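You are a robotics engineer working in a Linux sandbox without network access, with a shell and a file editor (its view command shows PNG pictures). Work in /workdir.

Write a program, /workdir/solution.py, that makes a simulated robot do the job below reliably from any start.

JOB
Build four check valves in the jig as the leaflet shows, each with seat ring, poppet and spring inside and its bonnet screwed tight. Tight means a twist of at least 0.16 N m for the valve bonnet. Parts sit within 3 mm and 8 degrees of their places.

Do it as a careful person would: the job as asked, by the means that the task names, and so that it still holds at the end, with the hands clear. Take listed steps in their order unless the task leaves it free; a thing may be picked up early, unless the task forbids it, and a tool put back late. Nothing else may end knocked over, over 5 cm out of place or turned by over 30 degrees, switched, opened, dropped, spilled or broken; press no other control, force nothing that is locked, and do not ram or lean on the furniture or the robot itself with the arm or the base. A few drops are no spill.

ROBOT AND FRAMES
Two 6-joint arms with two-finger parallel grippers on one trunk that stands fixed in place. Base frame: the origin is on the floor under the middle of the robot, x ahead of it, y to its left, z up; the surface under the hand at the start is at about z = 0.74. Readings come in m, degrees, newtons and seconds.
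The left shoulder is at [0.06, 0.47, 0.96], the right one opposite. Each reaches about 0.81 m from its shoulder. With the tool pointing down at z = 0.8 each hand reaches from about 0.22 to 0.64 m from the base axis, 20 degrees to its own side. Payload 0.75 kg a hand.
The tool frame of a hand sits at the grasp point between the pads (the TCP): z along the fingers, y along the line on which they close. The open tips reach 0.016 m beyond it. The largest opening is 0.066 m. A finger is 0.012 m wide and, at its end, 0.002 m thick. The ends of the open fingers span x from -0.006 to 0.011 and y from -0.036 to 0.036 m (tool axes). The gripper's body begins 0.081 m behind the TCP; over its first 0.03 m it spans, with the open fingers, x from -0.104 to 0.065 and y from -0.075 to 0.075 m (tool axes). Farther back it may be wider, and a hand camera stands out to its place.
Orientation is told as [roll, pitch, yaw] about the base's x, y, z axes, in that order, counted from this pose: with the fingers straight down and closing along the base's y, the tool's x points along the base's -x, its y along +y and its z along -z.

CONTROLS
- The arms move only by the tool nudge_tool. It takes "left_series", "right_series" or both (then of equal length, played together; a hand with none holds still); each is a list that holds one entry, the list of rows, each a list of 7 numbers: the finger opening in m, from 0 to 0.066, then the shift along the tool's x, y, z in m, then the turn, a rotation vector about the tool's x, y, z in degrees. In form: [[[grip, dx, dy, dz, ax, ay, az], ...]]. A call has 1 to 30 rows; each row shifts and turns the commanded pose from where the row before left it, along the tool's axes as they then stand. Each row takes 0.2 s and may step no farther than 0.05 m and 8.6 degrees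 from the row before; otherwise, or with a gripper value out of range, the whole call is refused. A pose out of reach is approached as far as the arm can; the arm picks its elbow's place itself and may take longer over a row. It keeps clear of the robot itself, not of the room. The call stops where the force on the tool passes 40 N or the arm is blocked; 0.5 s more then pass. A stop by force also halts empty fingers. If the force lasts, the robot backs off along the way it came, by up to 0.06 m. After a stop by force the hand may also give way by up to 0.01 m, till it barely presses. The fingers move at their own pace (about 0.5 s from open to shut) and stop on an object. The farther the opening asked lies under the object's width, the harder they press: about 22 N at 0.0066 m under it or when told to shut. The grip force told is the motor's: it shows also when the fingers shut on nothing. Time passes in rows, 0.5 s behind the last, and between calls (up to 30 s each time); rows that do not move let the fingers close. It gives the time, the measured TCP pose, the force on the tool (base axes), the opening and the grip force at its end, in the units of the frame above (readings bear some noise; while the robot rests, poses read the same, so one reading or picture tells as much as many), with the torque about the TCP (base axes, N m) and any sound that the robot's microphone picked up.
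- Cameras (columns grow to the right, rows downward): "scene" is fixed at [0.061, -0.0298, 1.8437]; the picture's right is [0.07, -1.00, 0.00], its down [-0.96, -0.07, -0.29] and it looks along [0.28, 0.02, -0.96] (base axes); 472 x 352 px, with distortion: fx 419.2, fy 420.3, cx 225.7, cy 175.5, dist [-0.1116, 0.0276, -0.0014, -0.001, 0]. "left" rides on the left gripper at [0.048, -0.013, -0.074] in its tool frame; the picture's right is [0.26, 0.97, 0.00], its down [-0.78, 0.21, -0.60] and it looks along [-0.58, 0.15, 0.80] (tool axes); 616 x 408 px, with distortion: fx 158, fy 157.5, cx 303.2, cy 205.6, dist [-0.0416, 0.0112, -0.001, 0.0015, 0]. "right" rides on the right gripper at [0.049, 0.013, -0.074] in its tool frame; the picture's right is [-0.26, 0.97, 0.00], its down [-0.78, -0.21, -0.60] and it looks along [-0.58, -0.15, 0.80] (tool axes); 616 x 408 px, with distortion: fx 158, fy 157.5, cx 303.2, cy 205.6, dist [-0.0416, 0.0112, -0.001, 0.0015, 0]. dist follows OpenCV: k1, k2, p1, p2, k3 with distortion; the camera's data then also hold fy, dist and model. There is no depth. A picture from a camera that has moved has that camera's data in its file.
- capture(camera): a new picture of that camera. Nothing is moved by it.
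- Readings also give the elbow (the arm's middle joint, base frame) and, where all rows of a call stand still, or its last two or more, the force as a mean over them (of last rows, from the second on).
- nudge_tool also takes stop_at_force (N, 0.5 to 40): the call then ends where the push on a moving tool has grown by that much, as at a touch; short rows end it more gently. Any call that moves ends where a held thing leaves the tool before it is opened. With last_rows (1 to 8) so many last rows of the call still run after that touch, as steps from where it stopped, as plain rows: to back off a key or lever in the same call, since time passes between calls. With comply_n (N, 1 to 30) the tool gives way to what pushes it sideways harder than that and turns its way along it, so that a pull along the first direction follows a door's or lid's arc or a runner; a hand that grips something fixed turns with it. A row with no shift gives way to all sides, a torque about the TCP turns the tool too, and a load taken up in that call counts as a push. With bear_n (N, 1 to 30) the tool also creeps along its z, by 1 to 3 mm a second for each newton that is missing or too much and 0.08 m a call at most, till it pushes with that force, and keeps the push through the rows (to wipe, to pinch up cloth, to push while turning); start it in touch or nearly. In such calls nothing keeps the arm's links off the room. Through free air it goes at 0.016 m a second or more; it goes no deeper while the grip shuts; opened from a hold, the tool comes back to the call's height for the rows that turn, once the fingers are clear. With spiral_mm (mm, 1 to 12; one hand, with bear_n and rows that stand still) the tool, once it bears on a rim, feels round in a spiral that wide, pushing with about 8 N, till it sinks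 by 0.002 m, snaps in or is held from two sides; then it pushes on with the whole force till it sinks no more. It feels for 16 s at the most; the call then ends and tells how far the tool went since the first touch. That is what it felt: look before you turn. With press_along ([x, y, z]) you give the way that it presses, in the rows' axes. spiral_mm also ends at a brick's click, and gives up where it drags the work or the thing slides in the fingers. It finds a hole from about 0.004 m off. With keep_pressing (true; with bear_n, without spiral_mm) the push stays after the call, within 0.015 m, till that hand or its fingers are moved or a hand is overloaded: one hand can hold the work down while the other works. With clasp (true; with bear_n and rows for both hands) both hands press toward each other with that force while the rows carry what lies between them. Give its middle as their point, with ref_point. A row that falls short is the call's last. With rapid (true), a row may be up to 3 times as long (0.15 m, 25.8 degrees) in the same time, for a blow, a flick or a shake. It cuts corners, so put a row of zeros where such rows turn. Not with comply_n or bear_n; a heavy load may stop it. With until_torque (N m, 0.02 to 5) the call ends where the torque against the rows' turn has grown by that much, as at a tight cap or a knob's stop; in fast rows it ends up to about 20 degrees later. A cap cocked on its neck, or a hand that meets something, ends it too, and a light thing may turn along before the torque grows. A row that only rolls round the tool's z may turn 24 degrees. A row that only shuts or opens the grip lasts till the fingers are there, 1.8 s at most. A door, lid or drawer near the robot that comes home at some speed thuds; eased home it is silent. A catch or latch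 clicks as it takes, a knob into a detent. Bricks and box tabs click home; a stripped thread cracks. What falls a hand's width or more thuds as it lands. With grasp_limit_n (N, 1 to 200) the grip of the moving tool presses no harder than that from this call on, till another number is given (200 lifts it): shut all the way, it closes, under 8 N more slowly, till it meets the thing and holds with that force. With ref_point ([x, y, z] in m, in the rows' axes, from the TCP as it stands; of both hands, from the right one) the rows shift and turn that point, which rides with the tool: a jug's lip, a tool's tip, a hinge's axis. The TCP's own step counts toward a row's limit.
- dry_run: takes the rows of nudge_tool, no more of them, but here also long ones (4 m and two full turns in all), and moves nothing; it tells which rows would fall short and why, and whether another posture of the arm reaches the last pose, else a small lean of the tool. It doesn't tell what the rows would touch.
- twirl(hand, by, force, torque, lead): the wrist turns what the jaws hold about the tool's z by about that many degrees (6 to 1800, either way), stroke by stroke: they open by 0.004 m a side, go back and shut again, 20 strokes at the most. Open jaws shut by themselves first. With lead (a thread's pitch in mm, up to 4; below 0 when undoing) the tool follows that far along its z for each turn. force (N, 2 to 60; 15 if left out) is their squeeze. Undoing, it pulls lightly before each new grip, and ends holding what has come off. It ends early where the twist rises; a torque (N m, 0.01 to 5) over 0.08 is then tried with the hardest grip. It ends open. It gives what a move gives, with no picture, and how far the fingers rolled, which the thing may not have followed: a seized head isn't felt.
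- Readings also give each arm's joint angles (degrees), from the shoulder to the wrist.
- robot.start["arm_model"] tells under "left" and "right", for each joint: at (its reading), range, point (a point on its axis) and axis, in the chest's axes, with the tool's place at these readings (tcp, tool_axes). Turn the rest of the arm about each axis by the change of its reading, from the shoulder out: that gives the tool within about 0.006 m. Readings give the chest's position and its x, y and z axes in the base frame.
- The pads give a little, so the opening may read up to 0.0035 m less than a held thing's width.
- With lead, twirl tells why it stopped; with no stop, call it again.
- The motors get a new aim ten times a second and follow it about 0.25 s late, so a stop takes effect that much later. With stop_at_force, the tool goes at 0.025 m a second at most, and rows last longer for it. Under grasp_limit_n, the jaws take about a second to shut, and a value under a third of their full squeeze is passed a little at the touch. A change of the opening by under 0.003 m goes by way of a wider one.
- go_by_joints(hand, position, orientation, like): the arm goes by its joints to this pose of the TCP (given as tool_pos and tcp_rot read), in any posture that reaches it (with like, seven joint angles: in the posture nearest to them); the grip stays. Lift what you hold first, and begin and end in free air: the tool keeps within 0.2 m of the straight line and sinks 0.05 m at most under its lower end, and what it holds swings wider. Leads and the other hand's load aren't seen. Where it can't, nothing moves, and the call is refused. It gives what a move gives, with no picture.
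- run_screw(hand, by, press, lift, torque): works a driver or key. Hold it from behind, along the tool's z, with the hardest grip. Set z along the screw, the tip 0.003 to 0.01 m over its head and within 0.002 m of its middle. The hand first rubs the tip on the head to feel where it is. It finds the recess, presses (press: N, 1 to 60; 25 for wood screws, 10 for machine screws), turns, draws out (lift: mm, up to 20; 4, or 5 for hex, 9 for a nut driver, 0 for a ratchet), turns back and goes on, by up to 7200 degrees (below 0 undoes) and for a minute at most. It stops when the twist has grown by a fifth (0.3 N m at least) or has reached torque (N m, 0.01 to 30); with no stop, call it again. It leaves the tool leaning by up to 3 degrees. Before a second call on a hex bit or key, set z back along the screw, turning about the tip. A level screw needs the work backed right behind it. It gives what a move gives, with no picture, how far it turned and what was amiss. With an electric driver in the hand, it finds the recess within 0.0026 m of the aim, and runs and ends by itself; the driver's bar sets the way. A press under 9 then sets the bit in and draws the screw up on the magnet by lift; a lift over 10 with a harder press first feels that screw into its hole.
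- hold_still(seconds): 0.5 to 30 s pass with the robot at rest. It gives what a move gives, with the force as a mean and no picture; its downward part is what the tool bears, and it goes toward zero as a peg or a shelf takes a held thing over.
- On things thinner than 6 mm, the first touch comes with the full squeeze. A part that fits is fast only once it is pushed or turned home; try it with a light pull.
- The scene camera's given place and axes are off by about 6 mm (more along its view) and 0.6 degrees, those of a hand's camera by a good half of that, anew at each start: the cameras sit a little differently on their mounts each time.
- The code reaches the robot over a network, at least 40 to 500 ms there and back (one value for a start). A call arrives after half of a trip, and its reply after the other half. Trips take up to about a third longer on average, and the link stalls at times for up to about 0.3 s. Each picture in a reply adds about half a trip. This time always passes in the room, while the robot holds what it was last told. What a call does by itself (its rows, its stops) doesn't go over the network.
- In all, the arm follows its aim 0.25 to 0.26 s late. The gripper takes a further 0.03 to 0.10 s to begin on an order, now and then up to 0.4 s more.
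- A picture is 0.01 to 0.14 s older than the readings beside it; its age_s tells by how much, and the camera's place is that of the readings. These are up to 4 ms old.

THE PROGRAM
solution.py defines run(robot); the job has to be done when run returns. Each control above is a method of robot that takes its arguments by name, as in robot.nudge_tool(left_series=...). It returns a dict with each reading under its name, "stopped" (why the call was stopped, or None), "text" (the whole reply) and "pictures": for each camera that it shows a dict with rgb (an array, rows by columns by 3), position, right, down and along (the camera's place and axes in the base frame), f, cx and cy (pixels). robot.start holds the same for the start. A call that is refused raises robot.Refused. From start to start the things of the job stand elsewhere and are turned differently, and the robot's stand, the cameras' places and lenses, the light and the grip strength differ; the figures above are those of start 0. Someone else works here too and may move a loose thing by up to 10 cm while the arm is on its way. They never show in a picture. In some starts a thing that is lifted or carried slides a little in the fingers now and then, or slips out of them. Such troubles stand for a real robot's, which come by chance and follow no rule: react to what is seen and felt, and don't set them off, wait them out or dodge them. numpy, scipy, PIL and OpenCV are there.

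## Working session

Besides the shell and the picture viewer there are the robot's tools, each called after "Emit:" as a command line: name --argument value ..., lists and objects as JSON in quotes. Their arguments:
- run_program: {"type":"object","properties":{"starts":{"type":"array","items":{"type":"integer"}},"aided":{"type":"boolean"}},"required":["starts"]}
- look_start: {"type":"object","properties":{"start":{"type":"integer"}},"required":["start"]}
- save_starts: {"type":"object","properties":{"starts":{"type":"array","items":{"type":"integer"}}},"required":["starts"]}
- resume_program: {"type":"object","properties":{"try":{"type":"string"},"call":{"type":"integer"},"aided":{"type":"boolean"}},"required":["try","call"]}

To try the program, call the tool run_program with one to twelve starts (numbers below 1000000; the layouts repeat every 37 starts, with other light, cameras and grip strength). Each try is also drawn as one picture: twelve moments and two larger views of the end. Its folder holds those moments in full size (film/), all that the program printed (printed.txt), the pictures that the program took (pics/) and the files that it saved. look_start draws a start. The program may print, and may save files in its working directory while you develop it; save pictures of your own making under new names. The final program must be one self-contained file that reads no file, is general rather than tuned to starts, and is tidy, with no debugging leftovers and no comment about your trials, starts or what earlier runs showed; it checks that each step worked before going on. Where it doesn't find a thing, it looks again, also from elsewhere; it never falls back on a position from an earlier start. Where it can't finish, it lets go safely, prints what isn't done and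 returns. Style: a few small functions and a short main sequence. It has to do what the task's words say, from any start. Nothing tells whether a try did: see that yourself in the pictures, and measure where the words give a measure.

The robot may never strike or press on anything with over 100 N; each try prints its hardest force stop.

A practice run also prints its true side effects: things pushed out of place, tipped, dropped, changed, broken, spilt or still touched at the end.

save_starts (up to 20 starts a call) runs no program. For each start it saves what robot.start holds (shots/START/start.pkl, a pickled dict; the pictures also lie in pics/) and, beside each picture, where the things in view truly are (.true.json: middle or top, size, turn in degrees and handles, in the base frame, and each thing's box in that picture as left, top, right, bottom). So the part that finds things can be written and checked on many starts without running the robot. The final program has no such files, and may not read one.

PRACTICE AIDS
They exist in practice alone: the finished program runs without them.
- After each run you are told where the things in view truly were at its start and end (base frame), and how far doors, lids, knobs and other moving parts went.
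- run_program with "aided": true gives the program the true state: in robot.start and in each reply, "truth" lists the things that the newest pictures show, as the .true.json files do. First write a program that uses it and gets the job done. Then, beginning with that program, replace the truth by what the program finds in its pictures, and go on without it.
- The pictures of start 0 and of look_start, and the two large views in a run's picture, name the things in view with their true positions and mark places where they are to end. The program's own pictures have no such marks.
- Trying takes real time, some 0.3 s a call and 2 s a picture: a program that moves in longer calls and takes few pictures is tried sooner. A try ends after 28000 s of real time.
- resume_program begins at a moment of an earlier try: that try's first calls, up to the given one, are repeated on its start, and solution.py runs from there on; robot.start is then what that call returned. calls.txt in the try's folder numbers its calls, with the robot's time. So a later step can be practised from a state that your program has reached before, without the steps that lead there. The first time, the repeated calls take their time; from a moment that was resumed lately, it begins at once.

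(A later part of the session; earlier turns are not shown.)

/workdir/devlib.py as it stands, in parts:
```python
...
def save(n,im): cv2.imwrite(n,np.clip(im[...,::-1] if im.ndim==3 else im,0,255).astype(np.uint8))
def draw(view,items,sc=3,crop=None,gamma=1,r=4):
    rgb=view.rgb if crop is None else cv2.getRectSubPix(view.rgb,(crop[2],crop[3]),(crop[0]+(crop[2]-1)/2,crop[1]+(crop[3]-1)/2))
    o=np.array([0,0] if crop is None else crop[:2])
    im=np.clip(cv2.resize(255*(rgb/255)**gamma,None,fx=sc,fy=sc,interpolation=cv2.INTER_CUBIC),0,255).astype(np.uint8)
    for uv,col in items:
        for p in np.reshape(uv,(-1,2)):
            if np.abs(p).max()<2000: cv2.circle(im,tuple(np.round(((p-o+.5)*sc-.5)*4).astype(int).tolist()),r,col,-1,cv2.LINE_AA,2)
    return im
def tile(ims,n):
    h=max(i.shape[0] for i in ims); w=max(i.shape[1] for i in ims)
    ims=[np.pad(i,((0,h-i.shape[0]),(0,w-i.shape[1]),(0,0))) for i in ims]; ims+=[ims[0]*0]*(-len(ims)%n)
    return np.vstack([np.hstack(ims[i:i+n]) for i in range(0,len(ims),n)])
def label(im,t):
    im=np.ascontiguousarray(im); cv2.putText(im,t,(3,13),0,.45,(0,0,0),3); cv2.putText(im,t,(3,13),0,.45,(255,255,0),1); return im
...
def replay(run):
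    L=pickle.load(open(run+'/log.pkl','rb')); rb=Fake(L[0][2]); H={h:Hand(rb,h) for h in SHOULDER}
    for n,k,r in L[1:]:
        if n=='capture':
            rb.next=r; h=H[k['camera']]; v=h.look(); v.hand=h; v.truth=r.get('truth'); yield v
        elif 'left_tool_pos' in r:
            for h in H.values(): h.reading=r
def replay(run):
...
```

Emit:
run_program --starts '[1,2,3,4,5,6,7,8,9,10,11,12]' --aided true

```text
start 1: the program ran to its end; ended at 81 s after 52 calls; force stops 0; side effects: none; picture: runs/010_start1/film.png
truly, at the start (base frame, m): valve body middle [0.359, 0.04, 0.76], turned -26.0 degrees; valve body middle [0.318, -0.038, 0.76], turned 168.0 degrees; valve body middle [0.557, 0.258, 0.764], turned -174.0 degrees; valve body middle [0.596, 0.054, 0.76], turned 1.0 degrees; seat ring middle [0.607, -0.118, 0.744], turned 48.0 degrees; seat ring middle [0.32, -0.391, 0.744], turned -17.0 degrees; seat ring middle [0.412, -0.17, 0.744], turned 170.0 degrees; seat ring middle [0.351, -0.101, 0.744], turned 160.0 degrees; poppet middle [0.668, -0.376, 0.753], turned -111.0 degrees; poppet middle [0.444, -0.477, 0.753], turned 28.0 degrees; poppet middle [0.394, -0.028, 0.753], turned 118.0 degrees; poppet middle [0.381, -0.312, 0.757], turned 101.0 degrees; valve spring middle [0.651, -0.303, 0.75], turned -53.0 degrees; valve spring middle [0.361, -0.466, 0.75], turned -158.0 degrees; valve spring middle [0.484, -0.483, 0.75], turned -50.0 degrees; valve spring middle [0.372, -0.366, 0.754], turned -141.0 degrees
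truly, at the end (base frame, m): valve body middle [0.359, 0.04, 0.76], turned -26.0 degrees; valve body middle [0.318, -0.038, 0.76], turned 168.0 degrees; valve body middle [0.557, 0.258, 0.764], turned -174.0 degrees; valve body middle [0.596, 0.054, 0.76], turned 1.0 degrees; seat ring middle [0.607, -0.118, 0.744], turned 48.0 degrees; seat ring middle [0.32, -0.391, 0.744], turned -17.0 degrees; seat ring middle [0.412, -0.17, 0.744], turned 170.0 degrees; seat ring middle [0.351, -0.101, 0.744], turned 160.0 degrees; poppet middle [0.668, -0.376, 0.753], turned -111.0 degrees; poppet middle [0.444, -0.477, 0.753], turned 28.0 degrees; poppet middle [0.394, -0.028, 0.753], turned 118.0 degrees; poppet middle [0.381, -0.312, 0.757], turned 101.0 degrees; valve spring middle [0.651, -0.303, 0.75], turned -53.0 degrees; valve spring middle [0.361, -0.466, 0.75], turned -158.0 degrees; valve spring middle [0.484, -0.483, 0.75], turned -50.0 degrees; valve spring middle [0.372, -0.366, 0.754], turned -141.0 degrees
jig [ 0.5318 -0.0592  0.749   0.      0.      1.5797] 14

start 2: the program ran to its end; ended at 76 s after 52 calls; force stops 0; side effects: none; picture: runs/010_start2/film.png
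truly, at the start (base frame, m): valve body middle [0.546, 0.066, 0.76], turned -77.0 degrees; valve body middle [0.438, 0.177, 0.764], turned 151.0 degrees; valve body middle [0.317, 0.115, 0.76], turned -1.0 degrees; valve body middle [0.536, 0.192, 0.764], turned 144.0 degrees; seat ring middle [0.652, -0.33, 0.744], turned -168.0 degrees; seat ring middle [0.395, -0.397, 0.744], turned 31.0 degrees; seat ring middle [0.324, 0.043, 0.744], turned 80.0 degrees; seat ring middle [0.596, -0.294, 0.744], turned -154.0 degrees; poppet middle [0.433, -0.341, 0.757], turned -100.0 degrees; poppet middle [0.316, -0.104, 0.753], turned -94.0 degrees; poppet middle [0.533, -0.155, 0.753], turned -58.0 degrees; poppet middle [0.561, -0.075, 0.753], turned -137.0 degrees; valve spring middle [0.391, -0.045, 0.75], turned -175.0 degrees; valve spring middle [0.264, -0.098, 0.75], turned 114.0 degrees; valve spring middle [0.395, -0.167, 0.75], turned -161.0 degrees; valve spring middle [0.412, -0.235, 0.754], turned 84.0 degrees
truly, at the end (base frame, m): valve body middle [0.546, 0.066, 0.76], turned -77.0 degrees; valve body middle [0.438, 0.177, 0.764], turned 151.0 degrees; valve body middle [0.317, 0.115, 0.76], turned -1.0 degrees; valve body middle [0.536, 0.192, 0.764], turned 144.0 degrees; seat ring middle [0.652, -0.33, 0.744], turned -168.0 degrees; seat ring middle [0.395, -0.397, 0.744], turned 31.0 degrees; seat ring middle [0.324, 0.043, 0.744], turned 80.0 degrees; seat ring middle [0.596, -0.294, 0.744], turned -154.0 degrees; poppet middle [0.433, -0.341, 0.757], turned -100.0 degrees; poppet middle [0.316, -0.104, 0.753], turned -94.0 degrees; poppet middle [0.533, -0.155, 0.753], turned -58.0 degrees; poppet middle [0.561, -0.075, 0.753], turned -137.0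 degrees; valve spring middle [0.391, -0.045, 0.75], turned -175.0 degrees; valve spring middle [0.264, -0.098, 0.75], turned 114.0 degrees; valve spring middle [0.395, -0.167, 0.75], turned -161.0 degrees; valve spring middle [0.412, -0.235, 0.754], turned 84.0 degrees
jig [ 0.4768 -0.0105  0.749   0.      0.      1.5622] 14

start 3: the program ran to its end; ended at 86 s after 52 calls; force stops 0; side effects: none; picture: runs/010_start3/film.png
truly, at the start (base frame, m): valve body middle [0.412, 0.045, 0.76], turned -1.0 degrees; valve body middle [0.423, -0.046, 0.76], turned 44.0 degrees; valve body middle [0.396, 0.188, 0.76], turned 28.0 degrees; valve body middle [0.76, 0.297, 0.76], turned 93.0 degrees; seat ring middle [0.417, 0.132, 0.744], turned 138.0 degrees; seat ring middle [0.337, -0.064, 0.744], turned 95.0 degrees; seat ring middle [0.311, 0.046, 0.744], turned -68.0 degrees; seat ring middle [0.517, -0.338, 0.744], turned 147.0 degrees; poppet middle [0.365, 0.004, 0.753], turned 132.0 degrees; poppet middle [0.642, -0.382, 0.753], turned -3.0 degrees; poppet middle [0.607, -0.082, 0.753], turned -88.0 degrees; poppet middle [0.421, -0.239, 0.757], turned -125.0 degrees; valve spring middle [0.37, 0.113, 0.75], turned 18.0 degrees; valve spring middle [0.366, -0.248, 0.754], turned -147.0 degrees; valve spring middle [0.615, -0.017, 0.75], turned -150.0 degrees; valve spring middle [0.433, -0.137, 0.754], turned -146.0 degrees
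truly, at the end (base frame, m): valve body middle [0.412, 0.045, 0.76], turned -1.0 degrees; valve body middle [0.423, -0.046, 0.76], turned 44.0 degrees; valve body middle [0.396, 0.188, 0.76], turned 28.0 degrees; valve body middle [0.76, 0.297, 0.76], turned 93.0 degrees; seat ring middle [0.417, 0.132, 0.744], turned 138.0 degrees; seat ring middle [0.337, -0.064, 0.744], turned 95.0 degrees; seat ring middle [0.311, 0.046, 0.744], turned -68.0 degrees; seat ring middle [0.517, -0.338, 0.744], turned 147.0 degrees; poppet middle [0.365, 0.004, 0.753], turned 132.0 degrees; poppet middle [0.642, -0.382, 0.753], turned -3.0 degrees; poppet middle [0.421, -0.239, 0.757], turned -125.0 degrees; valve spring middle [0.37, 0.113, 0.75], turned 18.0 degrees; valve spring middle [0.366, -0.248, 0.754], turned -147.0 degrees; valve spring middle [0.615, -0.017, 0.75], turned -150.0 degrees; valve spring middle [0.433, -0.137, 0.754], turned -146.0 degrees; valve bonnet middle [0.518, 0.336, 0.767], turned -60.0 degrees
jig [0.5265 0.0435 0.749  0.     0.     1.5802] 14

start 4: the program ran to its end; ended at 81 s after 52 calls; force stops 0; side effects: none; picture: runs/010_start4/film.png
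truly, at the start (base frame, m): valve body middle [0.315, 0.235, 0.76], turned 167.0 degrees; valve body middle [0.363, -0.186, 0.76], turned 138.0 degrees; valve body middle [0.605, -0.148, 0.76], turned 116.0 degrees; valve body middle [0.48, 0.288, 0.76], turned -86.0 degrees; seat ring middle [0.324, -0.068, 0.744], turned -153.0 degrees; seat ring middle [0.418, -0.053, 0.744], turned -172.0 degrees; seat ring middle [0.606, -0.047, 0.744], turned 118.0 degrees; seat ring middle [0.363, -0.293, 0.748], turned 155.0 degrees; poppet middle [0.427, -0.206, 0.753], turned 32.0 degrees; poppet middle [0.402, -0.509, 0.753], turned -86.0 degrees; poppet middle [0.549, -0.335, 0.757], turned 78.0 degrees; poppet middle [0.372, -0.416, 0.757], turned -122.0 degrees; valve spring middle [0.336, -0.535, 0.75], turned 4.0 degrees; valve spring middle [0.547, -0.287, 0.754], turned 8.0 degrees; valve spring middle [0.743, -0.442, 0.75], turned 92.0 degrees; valve spring middle [0.654, -0.405, 0.75], turned 74.0 degrees
truly, at the end (base frame, m): valve body middle [0.315, 0.235, 0.76], turned 167.0 degrees; valve body middle [0.363, -0.186, 0.76], turned 138.0 degrees; valve body middle [0.605, -0.148, 0.76], turned 116.0 degrees; valve body middle [0.48, 0.288, 0.76], turned -86.0 degrees; seat ring middle [0.324, -0.068, 0.744], turned -153.0 degrees; seat ring middle [0.418, -0.053, 0.744], turned -172.0 degrees; seat ring middle [0.606, -0.047, 0.744], turned 118.0 degrees; seat ring middle [0.363, -0.293, 0.748], turned 155.0 degrees; poppet middle [0.427, -0.206, 0.753], turned 32.0 degrees; poppet middle [0.402, -0.509, 0.753], turned -86.0 degrees; poppet middle [0.549, -0.335, 0.757], turned 78.0 degrees; poppet middle [0.372, -0.416, 0.757], turned -122.0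 degrees; valve spring middle [0.336, -0.535, 0.75], turned 4.0 degrees; valve spring middle [0.547, -0.287, 0.754], turned 8.0 degrees; valve spring middle [0.743, -0.442, 0.75], turned 92.0 degrees; valve spring middle [0.654, -0.405, 0.75], turned 74.0 degrees
jig [ 0.5374 -0.1187  0.749   0.      0.      1.5561] 13

start 5: the program ran to its end; ended at 88 s after 52 calls; force stops 0; side effects: none; picture: runs/010_start5/film.png
truly, at the start (base frame, m): valve body middle [0.457, 0.126, 0.76], turned 163.0 degrees; valve body middle [0.504, 0.286, 0.764], turned -15.0 degrees; valve body middle [0.563, 0.177, 0.764], turned 111.0 degrees; valve body middle [0.697, 0.295, 0.76], turned 100.0 degrees; seat ring middle [0.402, 0.101, 0.744], turned 92.0 degrees; seat ring middle [0.42, -0.104, 0.744], turned -63.0 degrees; seat ring middle [0.331, -0.084, 0.744], turned 173.0 degrees; seat ring middle [0.443, 0.057, 0.744], turned 26.0 degrees; poppet middle [0.387, -0.395, 0.753], turned 69.0 degrees; poppet middle [0.587, -0.327, 0.757], turned -94.0 degrees; poppet middle [0.581, -0.155, 0.753], turned -80.0 degrees; poppet middle [0.414, -0.148, 0.753], turned 20.0 degrees; valve spring middle [0.515, -0.153, 0.75], turned 11.0 degrees; valve spring middle [0.353, 0.02, 0.75], turned -26.0 degrees; valve spring middle [0.373, -0.136, 0.75], turned 151.0 degrees; valve spring middle [0.602, -0.401, 0.75], turned 179.0 degrees
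truly, at the end (base frame, m): valve body middle [0.457, 0.126, 0.76], turned 163.0 degrees; valve body middle [0.504, 0.286, 0.764], turned -15.0 degrees; valve body middle [0.563, 0.177, 0.764], turned 111.0 degrees; valve body middle [0.697, 0.295, 0.76], turned 100.0 degrees; seat ring middle [0.402, 0.101, 0.744], turned 92.0 degrees; seat ring middle [0.42, -0.104, 0.744], turned -63.0 degrees; seat ring middle [0.331, -0.084, 0.744], turned 173.0 degrees; seat ring middle [0.443, 0.057, 0.744], turned 26.0 degrees; poppet middle [0.387, -0.395, 0.753], turned 69.0 degrees; poppet middle [0.587, -0.327, 0.757], turned -94.0 degrees; poppet middle [0.414, -0.148, 0.753], turned 20.0 degrees; valve spring middle [0.353, 0.02, 0.75], turned -26.0 degrees; valve spring middle [0.373, -0.136, 0.75], turned 151.0 degrees; valve spring middle [0.602, -0.401, 0.75], turned 179.0 degrees; valve bonnet middle [0.299, 0.303, 0.763], turned 157.0 degrees; valve bonnet middle [0.527, 0.379, 0.763], turned 58.0 degrees
jig [ 0.526  -0.0094  0.749   0.      0.      1.5756] 14

start 6: the program ran to its end; ended at 74 s after 52 calls; force stops 0; side effects: none; picture: runs/010_start6/film.png
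truly, at the start (base frame, m): valve body middle [0.311, 0.367, 0.76], turned -177.0 degrees; valve body middle [0.384, 0.307, 0.764], turned 61.0 degrees; valve body middle [0.403, 0.113, 0.76], turned 8.0 degrees; valve body middle [0.663, 0.338, 0.76], turned -138.0 degrees; seat ring middle [0.436, 0.031, 0.744], turned -170.0 degrees; seat ring middle [0.462, 0.098, 0.744], turned -178.0 degrees; seat ring middle [0.678, -0.267, 0.744], turned -25.0 degrees; seat ring middle [0.61, -0.071, 0.744], turned -41.0 degrees; poppet middle [0.414, -0.01, 0.753], turned -65.0 degrees; poppet middle [0.382, -0.075, 0.753], turned -17.0 degrees; poppet middle [0.429, -0.06, 0.753], turned -29.0 degrees; poppet middle [0.388, -0.364, 0.753], turned -18.0 degrees; valve spring middle [0.738, -0.284, 0.75], turned -45.0 degrees; valve spring middle [0.606, 0.03, 0.75], turned -146.0 degrees; valve spring middle [0.378, -0.29, 0.754], turned 128.0 degrees; valve spring middle [0.334, -0.357, 0.75], turned 120.0 degrees
truly, at the end (base frame, m): valve body middle [0.311, 0.367, 0.76], turned -177.0 degrees; valve body middle [0.384, 0.307, 0.764], turned 61.0 degrees; valve body middle [0.403, 0.113, 0.76], turned 8.0 degrees; valve body middle [0.663, 0.338, 0.76], turned -138.0 degrees; seat ring middle [0.436, 0.031, 0.744], turned -170.0 degrees; seat ring middle [0.462, 0.098, 0.744], turned -178.0 degrees; seat ring middle [0.678, -0.267, 0.744], turned -25.0 degrees; poppet middle [0.414, -0.01, 0.753], turned -65.0 degrees; poppet middle [0.382, -0.075, 0.753], turned -17.0 degrees; poppet middle [0.429, -0.06, 0.753], turned -29.0 degrees; poppet middle [0.388, -0.364, 0.753], turned -18.0 degrees; valve spring middle [0.738, -0.284, 0.75], turned -45.0 degrees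; valve spring middle [0.606, 0.03, 0.75], turned -146.0 degrees; valve spring middle [0.378, -0.29, 0.754], turned 128.0 degrees; valve spring middle [0.334, -0.357, 0.75], turned 120.0 degrees; valve bonnet middle [0.453, 0.33, 0.767], turned 82.0 degrees
jig [0.5273 0.0427 0.749  0.     0.     1.5775] 14

start 7: the program ran to its end; ended at 79 s after 52 calls; force stops 0; side effects: none; picture: runs/010_start7/film.png
truly, at the start (base frame, m): valve body middle [0.308, 0.137, 0.76], turned -82.0 degrees; valve body middle [0.348, 0.276, 0.764], turned -72.0 degrees; valve body middle [0.518, 0.291, 0.764], turned 94.0 degrees; valve body middle [0.411, 0.135, 0.76], turned 95.0 degrees; seat ring middle [0.298, -0.055, 0.744], turned 114.0 degrees; seat ring middle [0.313, -0.213, 0.748], turned -133.0 degrees; seat ring middle [0.404, -0.127, 0.744], turned -82.0 degrees; seat ring middle [0.386, -0.394, 0.744], turned -132.0 degrees; poppet middle [0.401, -0.014, 0.753], turned 38.0 degrees; poppet middle [0.35, -0.28, 0.757], turned 154.0 degrees; poppet middle [0.516, -0.294, 0.757], turned 75.0 degrees; poppet middle [0.603, -0.328, 0.753], turned -140.0 degrees; valve spring middle [0.274, 0.009, 0.75], turned 44.0 degrees; valve spring middle [0.344, -0.327, 0.754], turned 78.0 degrees; valve spring middle [0.289, -0.127, 0.75], turned -177.0 degrees; valve spring middle [0.358, -0.089, 0.75], turned -144.0 degrees
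truly, at the end (base frame, m): valve body middle [0.308, 0.137, 0.76], turned -82.0 degrees; valve body middle [0.348, 0.276, 0.764], turned -72.0 degrees; valve body middle [0.518, 0.291, 0.764], turned 94.0 degrees; valve body middle [0.411, 0.135, 0.76], turned 95.0 degrees; seat ring middle [0.298, -0.055, 0.744], turned 114.0 degrees; seat ring middle [0.313, -0.213, 0.748], turned -133.0 degrees; seat ring middle [0.404, -0.127, 0.744], turned -82.0 degrees; seat ring middle [0.386, -0.394, 0.744], turned -132.0 degrees; poppet middle [0.401, -0.014, 0.753], turned 38.0 degrees; poppet middle [0.35, -0.28, 0.757], turned 154.0 degrees; poppet middle [0.516, -0.294, 0.757], turned 75.0 degrees; poppet middle [0.603, -0.328, 0.753], turned -140.0 degrees; valve spring middle [0.274, 0.009, 0.75], turned 44.0 degrees; valve spring middle [0.344, -0.327, 0.754], turned 78.0 degrees; valve spring middle [0.289, -0.127, 0.75], turned -177.0 degrees; valve spring middle [0.358, -0.089, 0.75], turned -144.0 degrees
jig [ 0.4821 -0.0012  0.749   0.      0.      1.5898] 14

start 8: the program ran to its end; ended at 86 s after 52 calls; force stops 0; side effects: none; picture: runs/010_start8/film.png
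truly, at the start (base frame, m): valve body middle [0.422, 0.354, 0.76], turned -11.0 degrees; valve body middle [0.475, -0.123, 0.76], turned -56.0 degrees; valve body middle [0.388, 0.028, 0.76], turned 88.0 degrees; valve body middle [0.719, 0.25, 0.76], turned 46.0 degrees; seat ring middle [0.532, -0.342, 0.748], turned -81.0 degrees; seat ring middle [0.5, -0.407, 0.744], turned -49.0 degrees; seat ring middle [0.415, -0.075, 0.744], turned -170.0 degrees; seat ring middle [0.597, -0.296, 0.748], turned 21.0 degrees; poppet middle [0.541, -0.162, 0.753], turned -33.0 degrees; poppet middle [0.48, -0.049, 0.753], turned 105.0 degrees; poppet middle [0.642, -0.267, 0.757], turned -179.0 degrees; poppet middle [0.516, -0.208, 0.757], turned 115.0 degrees; valve spring middle [0.366, -0.319, 0.75], turned -57.0 degrees; valve spring middle [0.484, -0.266, 0.754], turned -50.0 degrees; valve spring middle [0.766, -0.361, 0.75], turned -85.0 degrees; valve spring middle [0.411, -0.122, 0.75], turned 108.0 degrees
truly, at the end (base frame, m): valve body middle [0.422, 0.354, 0.76], turned -11.0 degrees; valve body middle [0.475, -0.123, 0.76], turned -56.0 degrees; valve body middle [0.388, 0.028, 0.76], turned 88.0 degrees; valve body middle [0.719, 0.25, 0.76], turned 46.0 degrees; seat ring middle [0.532, -0.342, 0.748], turned -81.0 degrees; seat ring middle [0.5, -0.407, 0.744], turned -49.0 degrees; seat ring middle [0.415, -0.075, 0.744], turned -170.0 degrees; seat ring middle [0.597, -0.296, 0.748], turned 21.0 degrees; poppet middle [0.541, -0.162, 0.753], turned -33.0 degrees; poppet middle [0.48, -0.049, 0.753], turned 105.0 degrees; poppet middle [0.642, -0.267, 0.757], turned -179.0 degrees; poppet middle [0.516, -0.208, 0.757], turned 115.0 degrees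; valve spring middle [0.366, -0.319, 0.75], turned -57.0 degrees; valve spring middle [0.484, -0.266, 0.754], turned -50.0 degrees; valve spring middle [0.766, -0.361, 0.75], turned -85.0 degrees; valve spring middle [0.411, -0.122, 0.75], turned 108.0 degrees
jig [ 0.5756 -0.0055  0.749   0.      0.      1.5766] 14

start 9: the program ran to its end; ended at 76 s after 52 calls; force stops 0; side effects: none; picture: runs/010_start9/film.png
truly, at the start (base frame, m): valve body middle [0.351, 0.424, 0.76], turned -104.0 degrees; valve body middle [0.387, -0.016, 0.76], turned -120.0 degrees; valve body middle [0.338, 0.148, 0.76], turned -106.0 degrees; valve body middle [0.613, -0.017, 0.76], turned 2.0 degrees; seat ring middle [0.382, 0.089, 0.744], turned 91.0 degrees; seat ring middle [0.317, -0.075, 0.744], turned -55.0 degrees; seat ring middle [0.474, -0.37, 0.744], turned 44.0 degrees; seat ring middle [0.425, -0.076, 0.744], turned 151.0 degrees; poppet middle [0.333, 0.023, 0.753], turned 178.0 degrees; poppet middle [0.302, -0.207, 0.753], turned -58.0 degrees; poppet middle [0.41, -0.216, 0.757], turned -118.0 degrees; poppet middle [0.375, -0.079, 0.753], turned -177.0 degrees; valve spring middle [0.583, -0.33, 0.75], turned 156.0 degrees; valve spring middle [0.333, -0.021, 0.75], turned -34.0 degrees; valve spring middle [0.545, -0.169, 0.754], turned 96.0 degrees; valve spring middle [0.462, -0.229, 0.754], turned 88.0 degrees
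truly, at the end (base frame, m): valve body middle [0.351, 0.424, 0.76], turned -104.0 degrees; valve body middle [0.387, -0.016, 0.76], turned -120.0 degrees; valve body middle [0.338, 0.148, 0.76], turned -106.0 degrees; seat ring middle [0.382, 0.089, 0.744], turned 91.0 degrees; seat ring middle [0.317, -0.075, 0.744], turned -55.0 degrees; seat ring middle [0.474, -0.37, 0.744], turned 44.0 degrees; seat ring middle [0.425, -0.076, 0.744], turned 151.0 degrees; poppet middle [0.333, 0.023, 0.753], turned 178.0 degrees; poppet middle [0.302, -0.207, 0.753], turned -58.0 degrees; poppet middle [0.41, -0.216, 0.757], turned -118.0 degrees; poppet middle [0.375, -0.079, 0.753], turned -177.0 degrees; valve spring middle [0.583, -0.33, 0.75], turned 156.0 degrees; valve spring middle [0.333, -0.021, 0.75], turned -34.0 degrees; valve spring middle [0.545, -0.169, 0.754], turned 96.0 degrees; valve spring middle [0.462, -0.229, 0.754], turned 88.0 degrees; valve bonnet middle [0.378, 0.242, 0.767], turned -138.0 degrees
jig [0.5274 0.0417 0.749  0.     0.     1.5845] 14

start 10: the program ran to its end; ended at 91 s after 52 calls; force stops 0; side effects: none; picture: runs/010_start10/film.png
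truly, at the start (base frame, m): valve body middle [0.445, 0.28, 0.764], turned -1.0 degrees; valve body middle [0.327, 0.186, 0.76], turned -76.0 degrees; valve body middle [0.384, 0.101, 0.76], turned -24.0 degrees; valve body middle [0.361, -0.002, 0.76], turned -77.0 degrees; seat ring middle [0.601, 0.051, 0.744], turned 163.0 degrees; seat ring middle [0.312, -0.209, 0.744], turned 103.0 degrees; seat ring middle [0.6, -0.028, 0.744], turned -153.0 degrees; seat ring middle [0.548, -0.34, 0.744], turned 74.0 degrees; poppet middle [0.349, -0.097, 0.753], turned -129.0 degrees; poppet middle [0.324, -0.16, 0.753], turned -152.0 degrees; poppet middle [0.414, -0.034, 0.753], turned -105.0 degrees; poppet middle [0.361, -0.376, 0.753], turned 137.0 degrees; valve spring middle [0.429, -0.384, 0.75], turned -9.0 degrees; valve spring middle [0.41, -0.346, 0.75], turned 120.0 degrees; valve spring middle [0.404, -0.086, 0.75], turned -119.0 degrees; valve spring middle [0.388, 0.049, 0.75], turned -4.0 degrees
truly, at the end (base frame, m): valve body middle [0.445, 0.28, 0.764], turned -1.0 degrees; valve body middle [0.327, 0.186, 0.76], turned -76.0 degrees; valve body middle [0.384, 0.101, 0.76], turned -24.0 degrees; valve body middle [0.361, -0.002, 0.76], turned -77.0 degrees; seat ring middle [0.601, 0.051, 0.744], turned 163.0 degrees; seat ring middle [0.312, -0.209, 0.744], turned 103.0 degrees; seat ring middle [0.6, -0.028, 0.744], turned -153.0 degrees; poppet middle [0.349, -0.097, 0.753], turned -129.0 degrees; poppet middle [0.324, -0.16, 0.753], turned -152.0 degrees; poppet middle [0.414, -0.034, 0.753], turned -105.0 degrees; poppet middle [0.361, -0.376, 0.753], turned 137.0 degrees; valve spring middle [0.429, -0.384, 0.75], turned -9.0 degrees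; valve spring middle [0.41, -0.346, 0.75], turned 120.0 degrees; valve spring middle [0.404, -0.086, 0.75], turned -119.0 degrees; valve spring middle [0.388, 0.049, 0.75], turned -4.0 degrees; valve bonnet middle [0.446, 0.347, 0.767], turned -108.0 degrees
jig [0.5284 0.0435 0.749  0.     0.     1.5715] 14

start 11: the program ran to its end; ended at 82 s after 52 calls; force stops 0; side effects: none; picture: runs/010_start11/film.png
truly, at the start (base frame, m): valve body middle [0.427, 0.215, 0.764], turned 67.0 degrees; valve body middle [0.514, 0.18, 0.764], turned -18.0 degrees; valve body middle [0.307, 0.112, 0.76], turned -46.0 degrees; valve body middle [0.533, 0.316, 0.764], turned 86.0 degrees; seat ring middle [0.399, 0.07, 0.744], turned -23.0 degrees; seat ring middle [0.549, -0.067, 0.744], turned -65.0 degrees; seat ring middle [0.407, -0.425, 0.744], turned -82.0 degrees; seat ring middle [0.555, 0.028, 0.744], turned 131.0 degrees; poppet middle [0.548, -0.163, 0.753], turned -41.0 degrees; poppet middle [0.3, -0.129, 0.753], turned -129.0 degrees; poppet middle [0.603, -0.285, 0.753], turned 139.0 degrees; poppet middle [0.362, -0.416, 0.753], turned -7.0 degrees; valve spring middle [0.303, -0.002, 0.75], turned 73.0 degrees; valve spring middle [0.27, -0.058, 0.75], turned -160.0 degrees; valve spring middle [0.315, -0.198, 0.754], turned 89.0 degrees; valve spring middle [0.356, -0.054, 0.75], turned 160.0 degrees
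truly, at the end (base frame, m): valve body middle [0.427, 0.215, 0.764], turned 67.0 degrees; valve body middle [0.514, 0.18, 0.764], turned -18.0 degrees; valve body middle [0.307, 0.112, 0.76], turned -46.0 degrees; valve body middle [0.533, 0.316, 0.764], turned 86.0 degrees; seat ring middle [0.399, 0.07, 0.744], turned -23.0 degrees; seat ring middle [0.407, -0.425, 0.744], turned -82.0 degrees; seat ring middle [0.555, 0.028, 0.744], turned 131.0 degrees; poppet middle [0.3, -0.129, 0.753], turned -129.0 degrees; poppet middle [0.362, -0.416, 0.753], turned -7.0 degrees; valve spring middle [0.303, -0.002, 0.75], turned 73.0 degrees; valve spring middle [0.27, -0.058, 0.75], turned -160.0 degrees; valve spring middle [0.315, -0.198, 0.754], turned 89.0 degrees; valve spring middle [0.356, -0.054, 0.75], turned 160.0 degrees; valve bonnet middle [0.358, 0.015, 0.763], turned -176.0 degrees; valve bonnet middle [0.41, 0.382, 0.763], turned 77.0 degrees; valve bonnet middle [0.34, 0.37, 0.763], turned 162.0 degrees
jig [ 0.4736 -0.0115  0.749   0.      0.      1.5636] 14

start 12: the program ran to its end; ended at 82 s after 52 calls; force stops 0; side effects: none; picture: runs/010_start12/film.png
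truly, at the start (base frame, m): valve body middle [0.553, 0.467, 0.76], turned 125.0 degrees; valve body middle [0.273, 0.275, 0.76], turned -8.0 degrees; valve body middle [0.463, 0.294, 0.764], turned -82.0 degrees; valve body middle [0.426, 0.473, 0.76], turned 142.0 degrees; seat ring middle [0.391, -0.049, 0.744], turned -110.0 degrees; seat ring middle [0.554, 0.111, 0.744], turned -153.0 degrees; seat ring middle [0.362, 0.001, 0.744], turned -40.0 degrees; seat ring middle [0.353, 0.117, 0.744], turned 156.0 degrees; poppet middle [0.338, -0.32, 0.753], turned 155.0 degrees; poppet middle [0.283, 0.117, 0.753], turned -157.0 degrees; poppet middle [0.44, -0.217, 0.757], turned 89.0 degrees; poppet middle [0.34, -0.158, 0.757], turned 9.0 degrees; valve spring middle [0.517, -0.12, 0.754], turned -1.0 degrees; valve spring middle [0.3, 0.048, 0.75], turned -21.0 degrees; valve spring middle [0.622, -0.174, 0.75], turned -110.0 degrees; valve spring middle [0.568, -0.039, 0.75], turned 99.0 degrees
truly, at the end (base frame, m): valve body middle [0.553, 0.467, 0.76], turned 125.0 degrees; valve body middle [0.273, 0.275, 0.76], turned -8.0 degrees; valve body middle [0.463, 0.294, 0.764], turned -82.0 degrees; valve body middle [0.426, 0.473, 0.76], turned 142.0 degrees; seat ring middle [0.391, -0.049, 0.744], turned -110.0 degrees; seat ring middle [0.554, 0.111, 0.744], turned -153.0 degrees; seat ring middle [0.362, 0.001, 0.744], turned -40.0 degrees; seat ring middle [0.353, 0.117, 0.744], turned 156.0 degrees; poppet middle [0.338, -0.32, 0.753], turned 155.0 degrees; poppet middle [0.283, 0.117, 0.753], turned -157.0 degrees; poppet middle [0.44, -0.217, 0.757], turned 89.0 degrees; poppet middle [0.34, -0.158, 0.757], turned 9.0 degrees; valve spring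 middle [0.3, 0.048, 0.75], turned -21.0 degrees; valve spring middle [0.622, -0.174, 0.75], turned -110.0 degrees; valve bonnet middle [0.381, 0.204, 0.763], turned 97.0 degrees; valve bonnet middle [0.364, 0.063, 0.763], turned -103.0 degrees
jig [0.4758 0.0974 0.749  0.     0.     1.5946] 14
```

```bash
cd /workdir && cat > t16.py <<'E'
from devlib import *
ims=[]
for s,ks in ((1,(0,2,4,9)),(3,(0,1,6,8)),(8,(0,4,5,9)),(12,(0,3,6,7))):
    V=[v for v in replay(f'runs/010_start{s}') if v.tag]
    ims+=[label(draw(V[k],[],.8,(0,0,616,330)),f'{s} {k}') for k in ks]
save('v/a.png',tile(ims,4))
E
python3 t16.py
```

```text
(no output)
```

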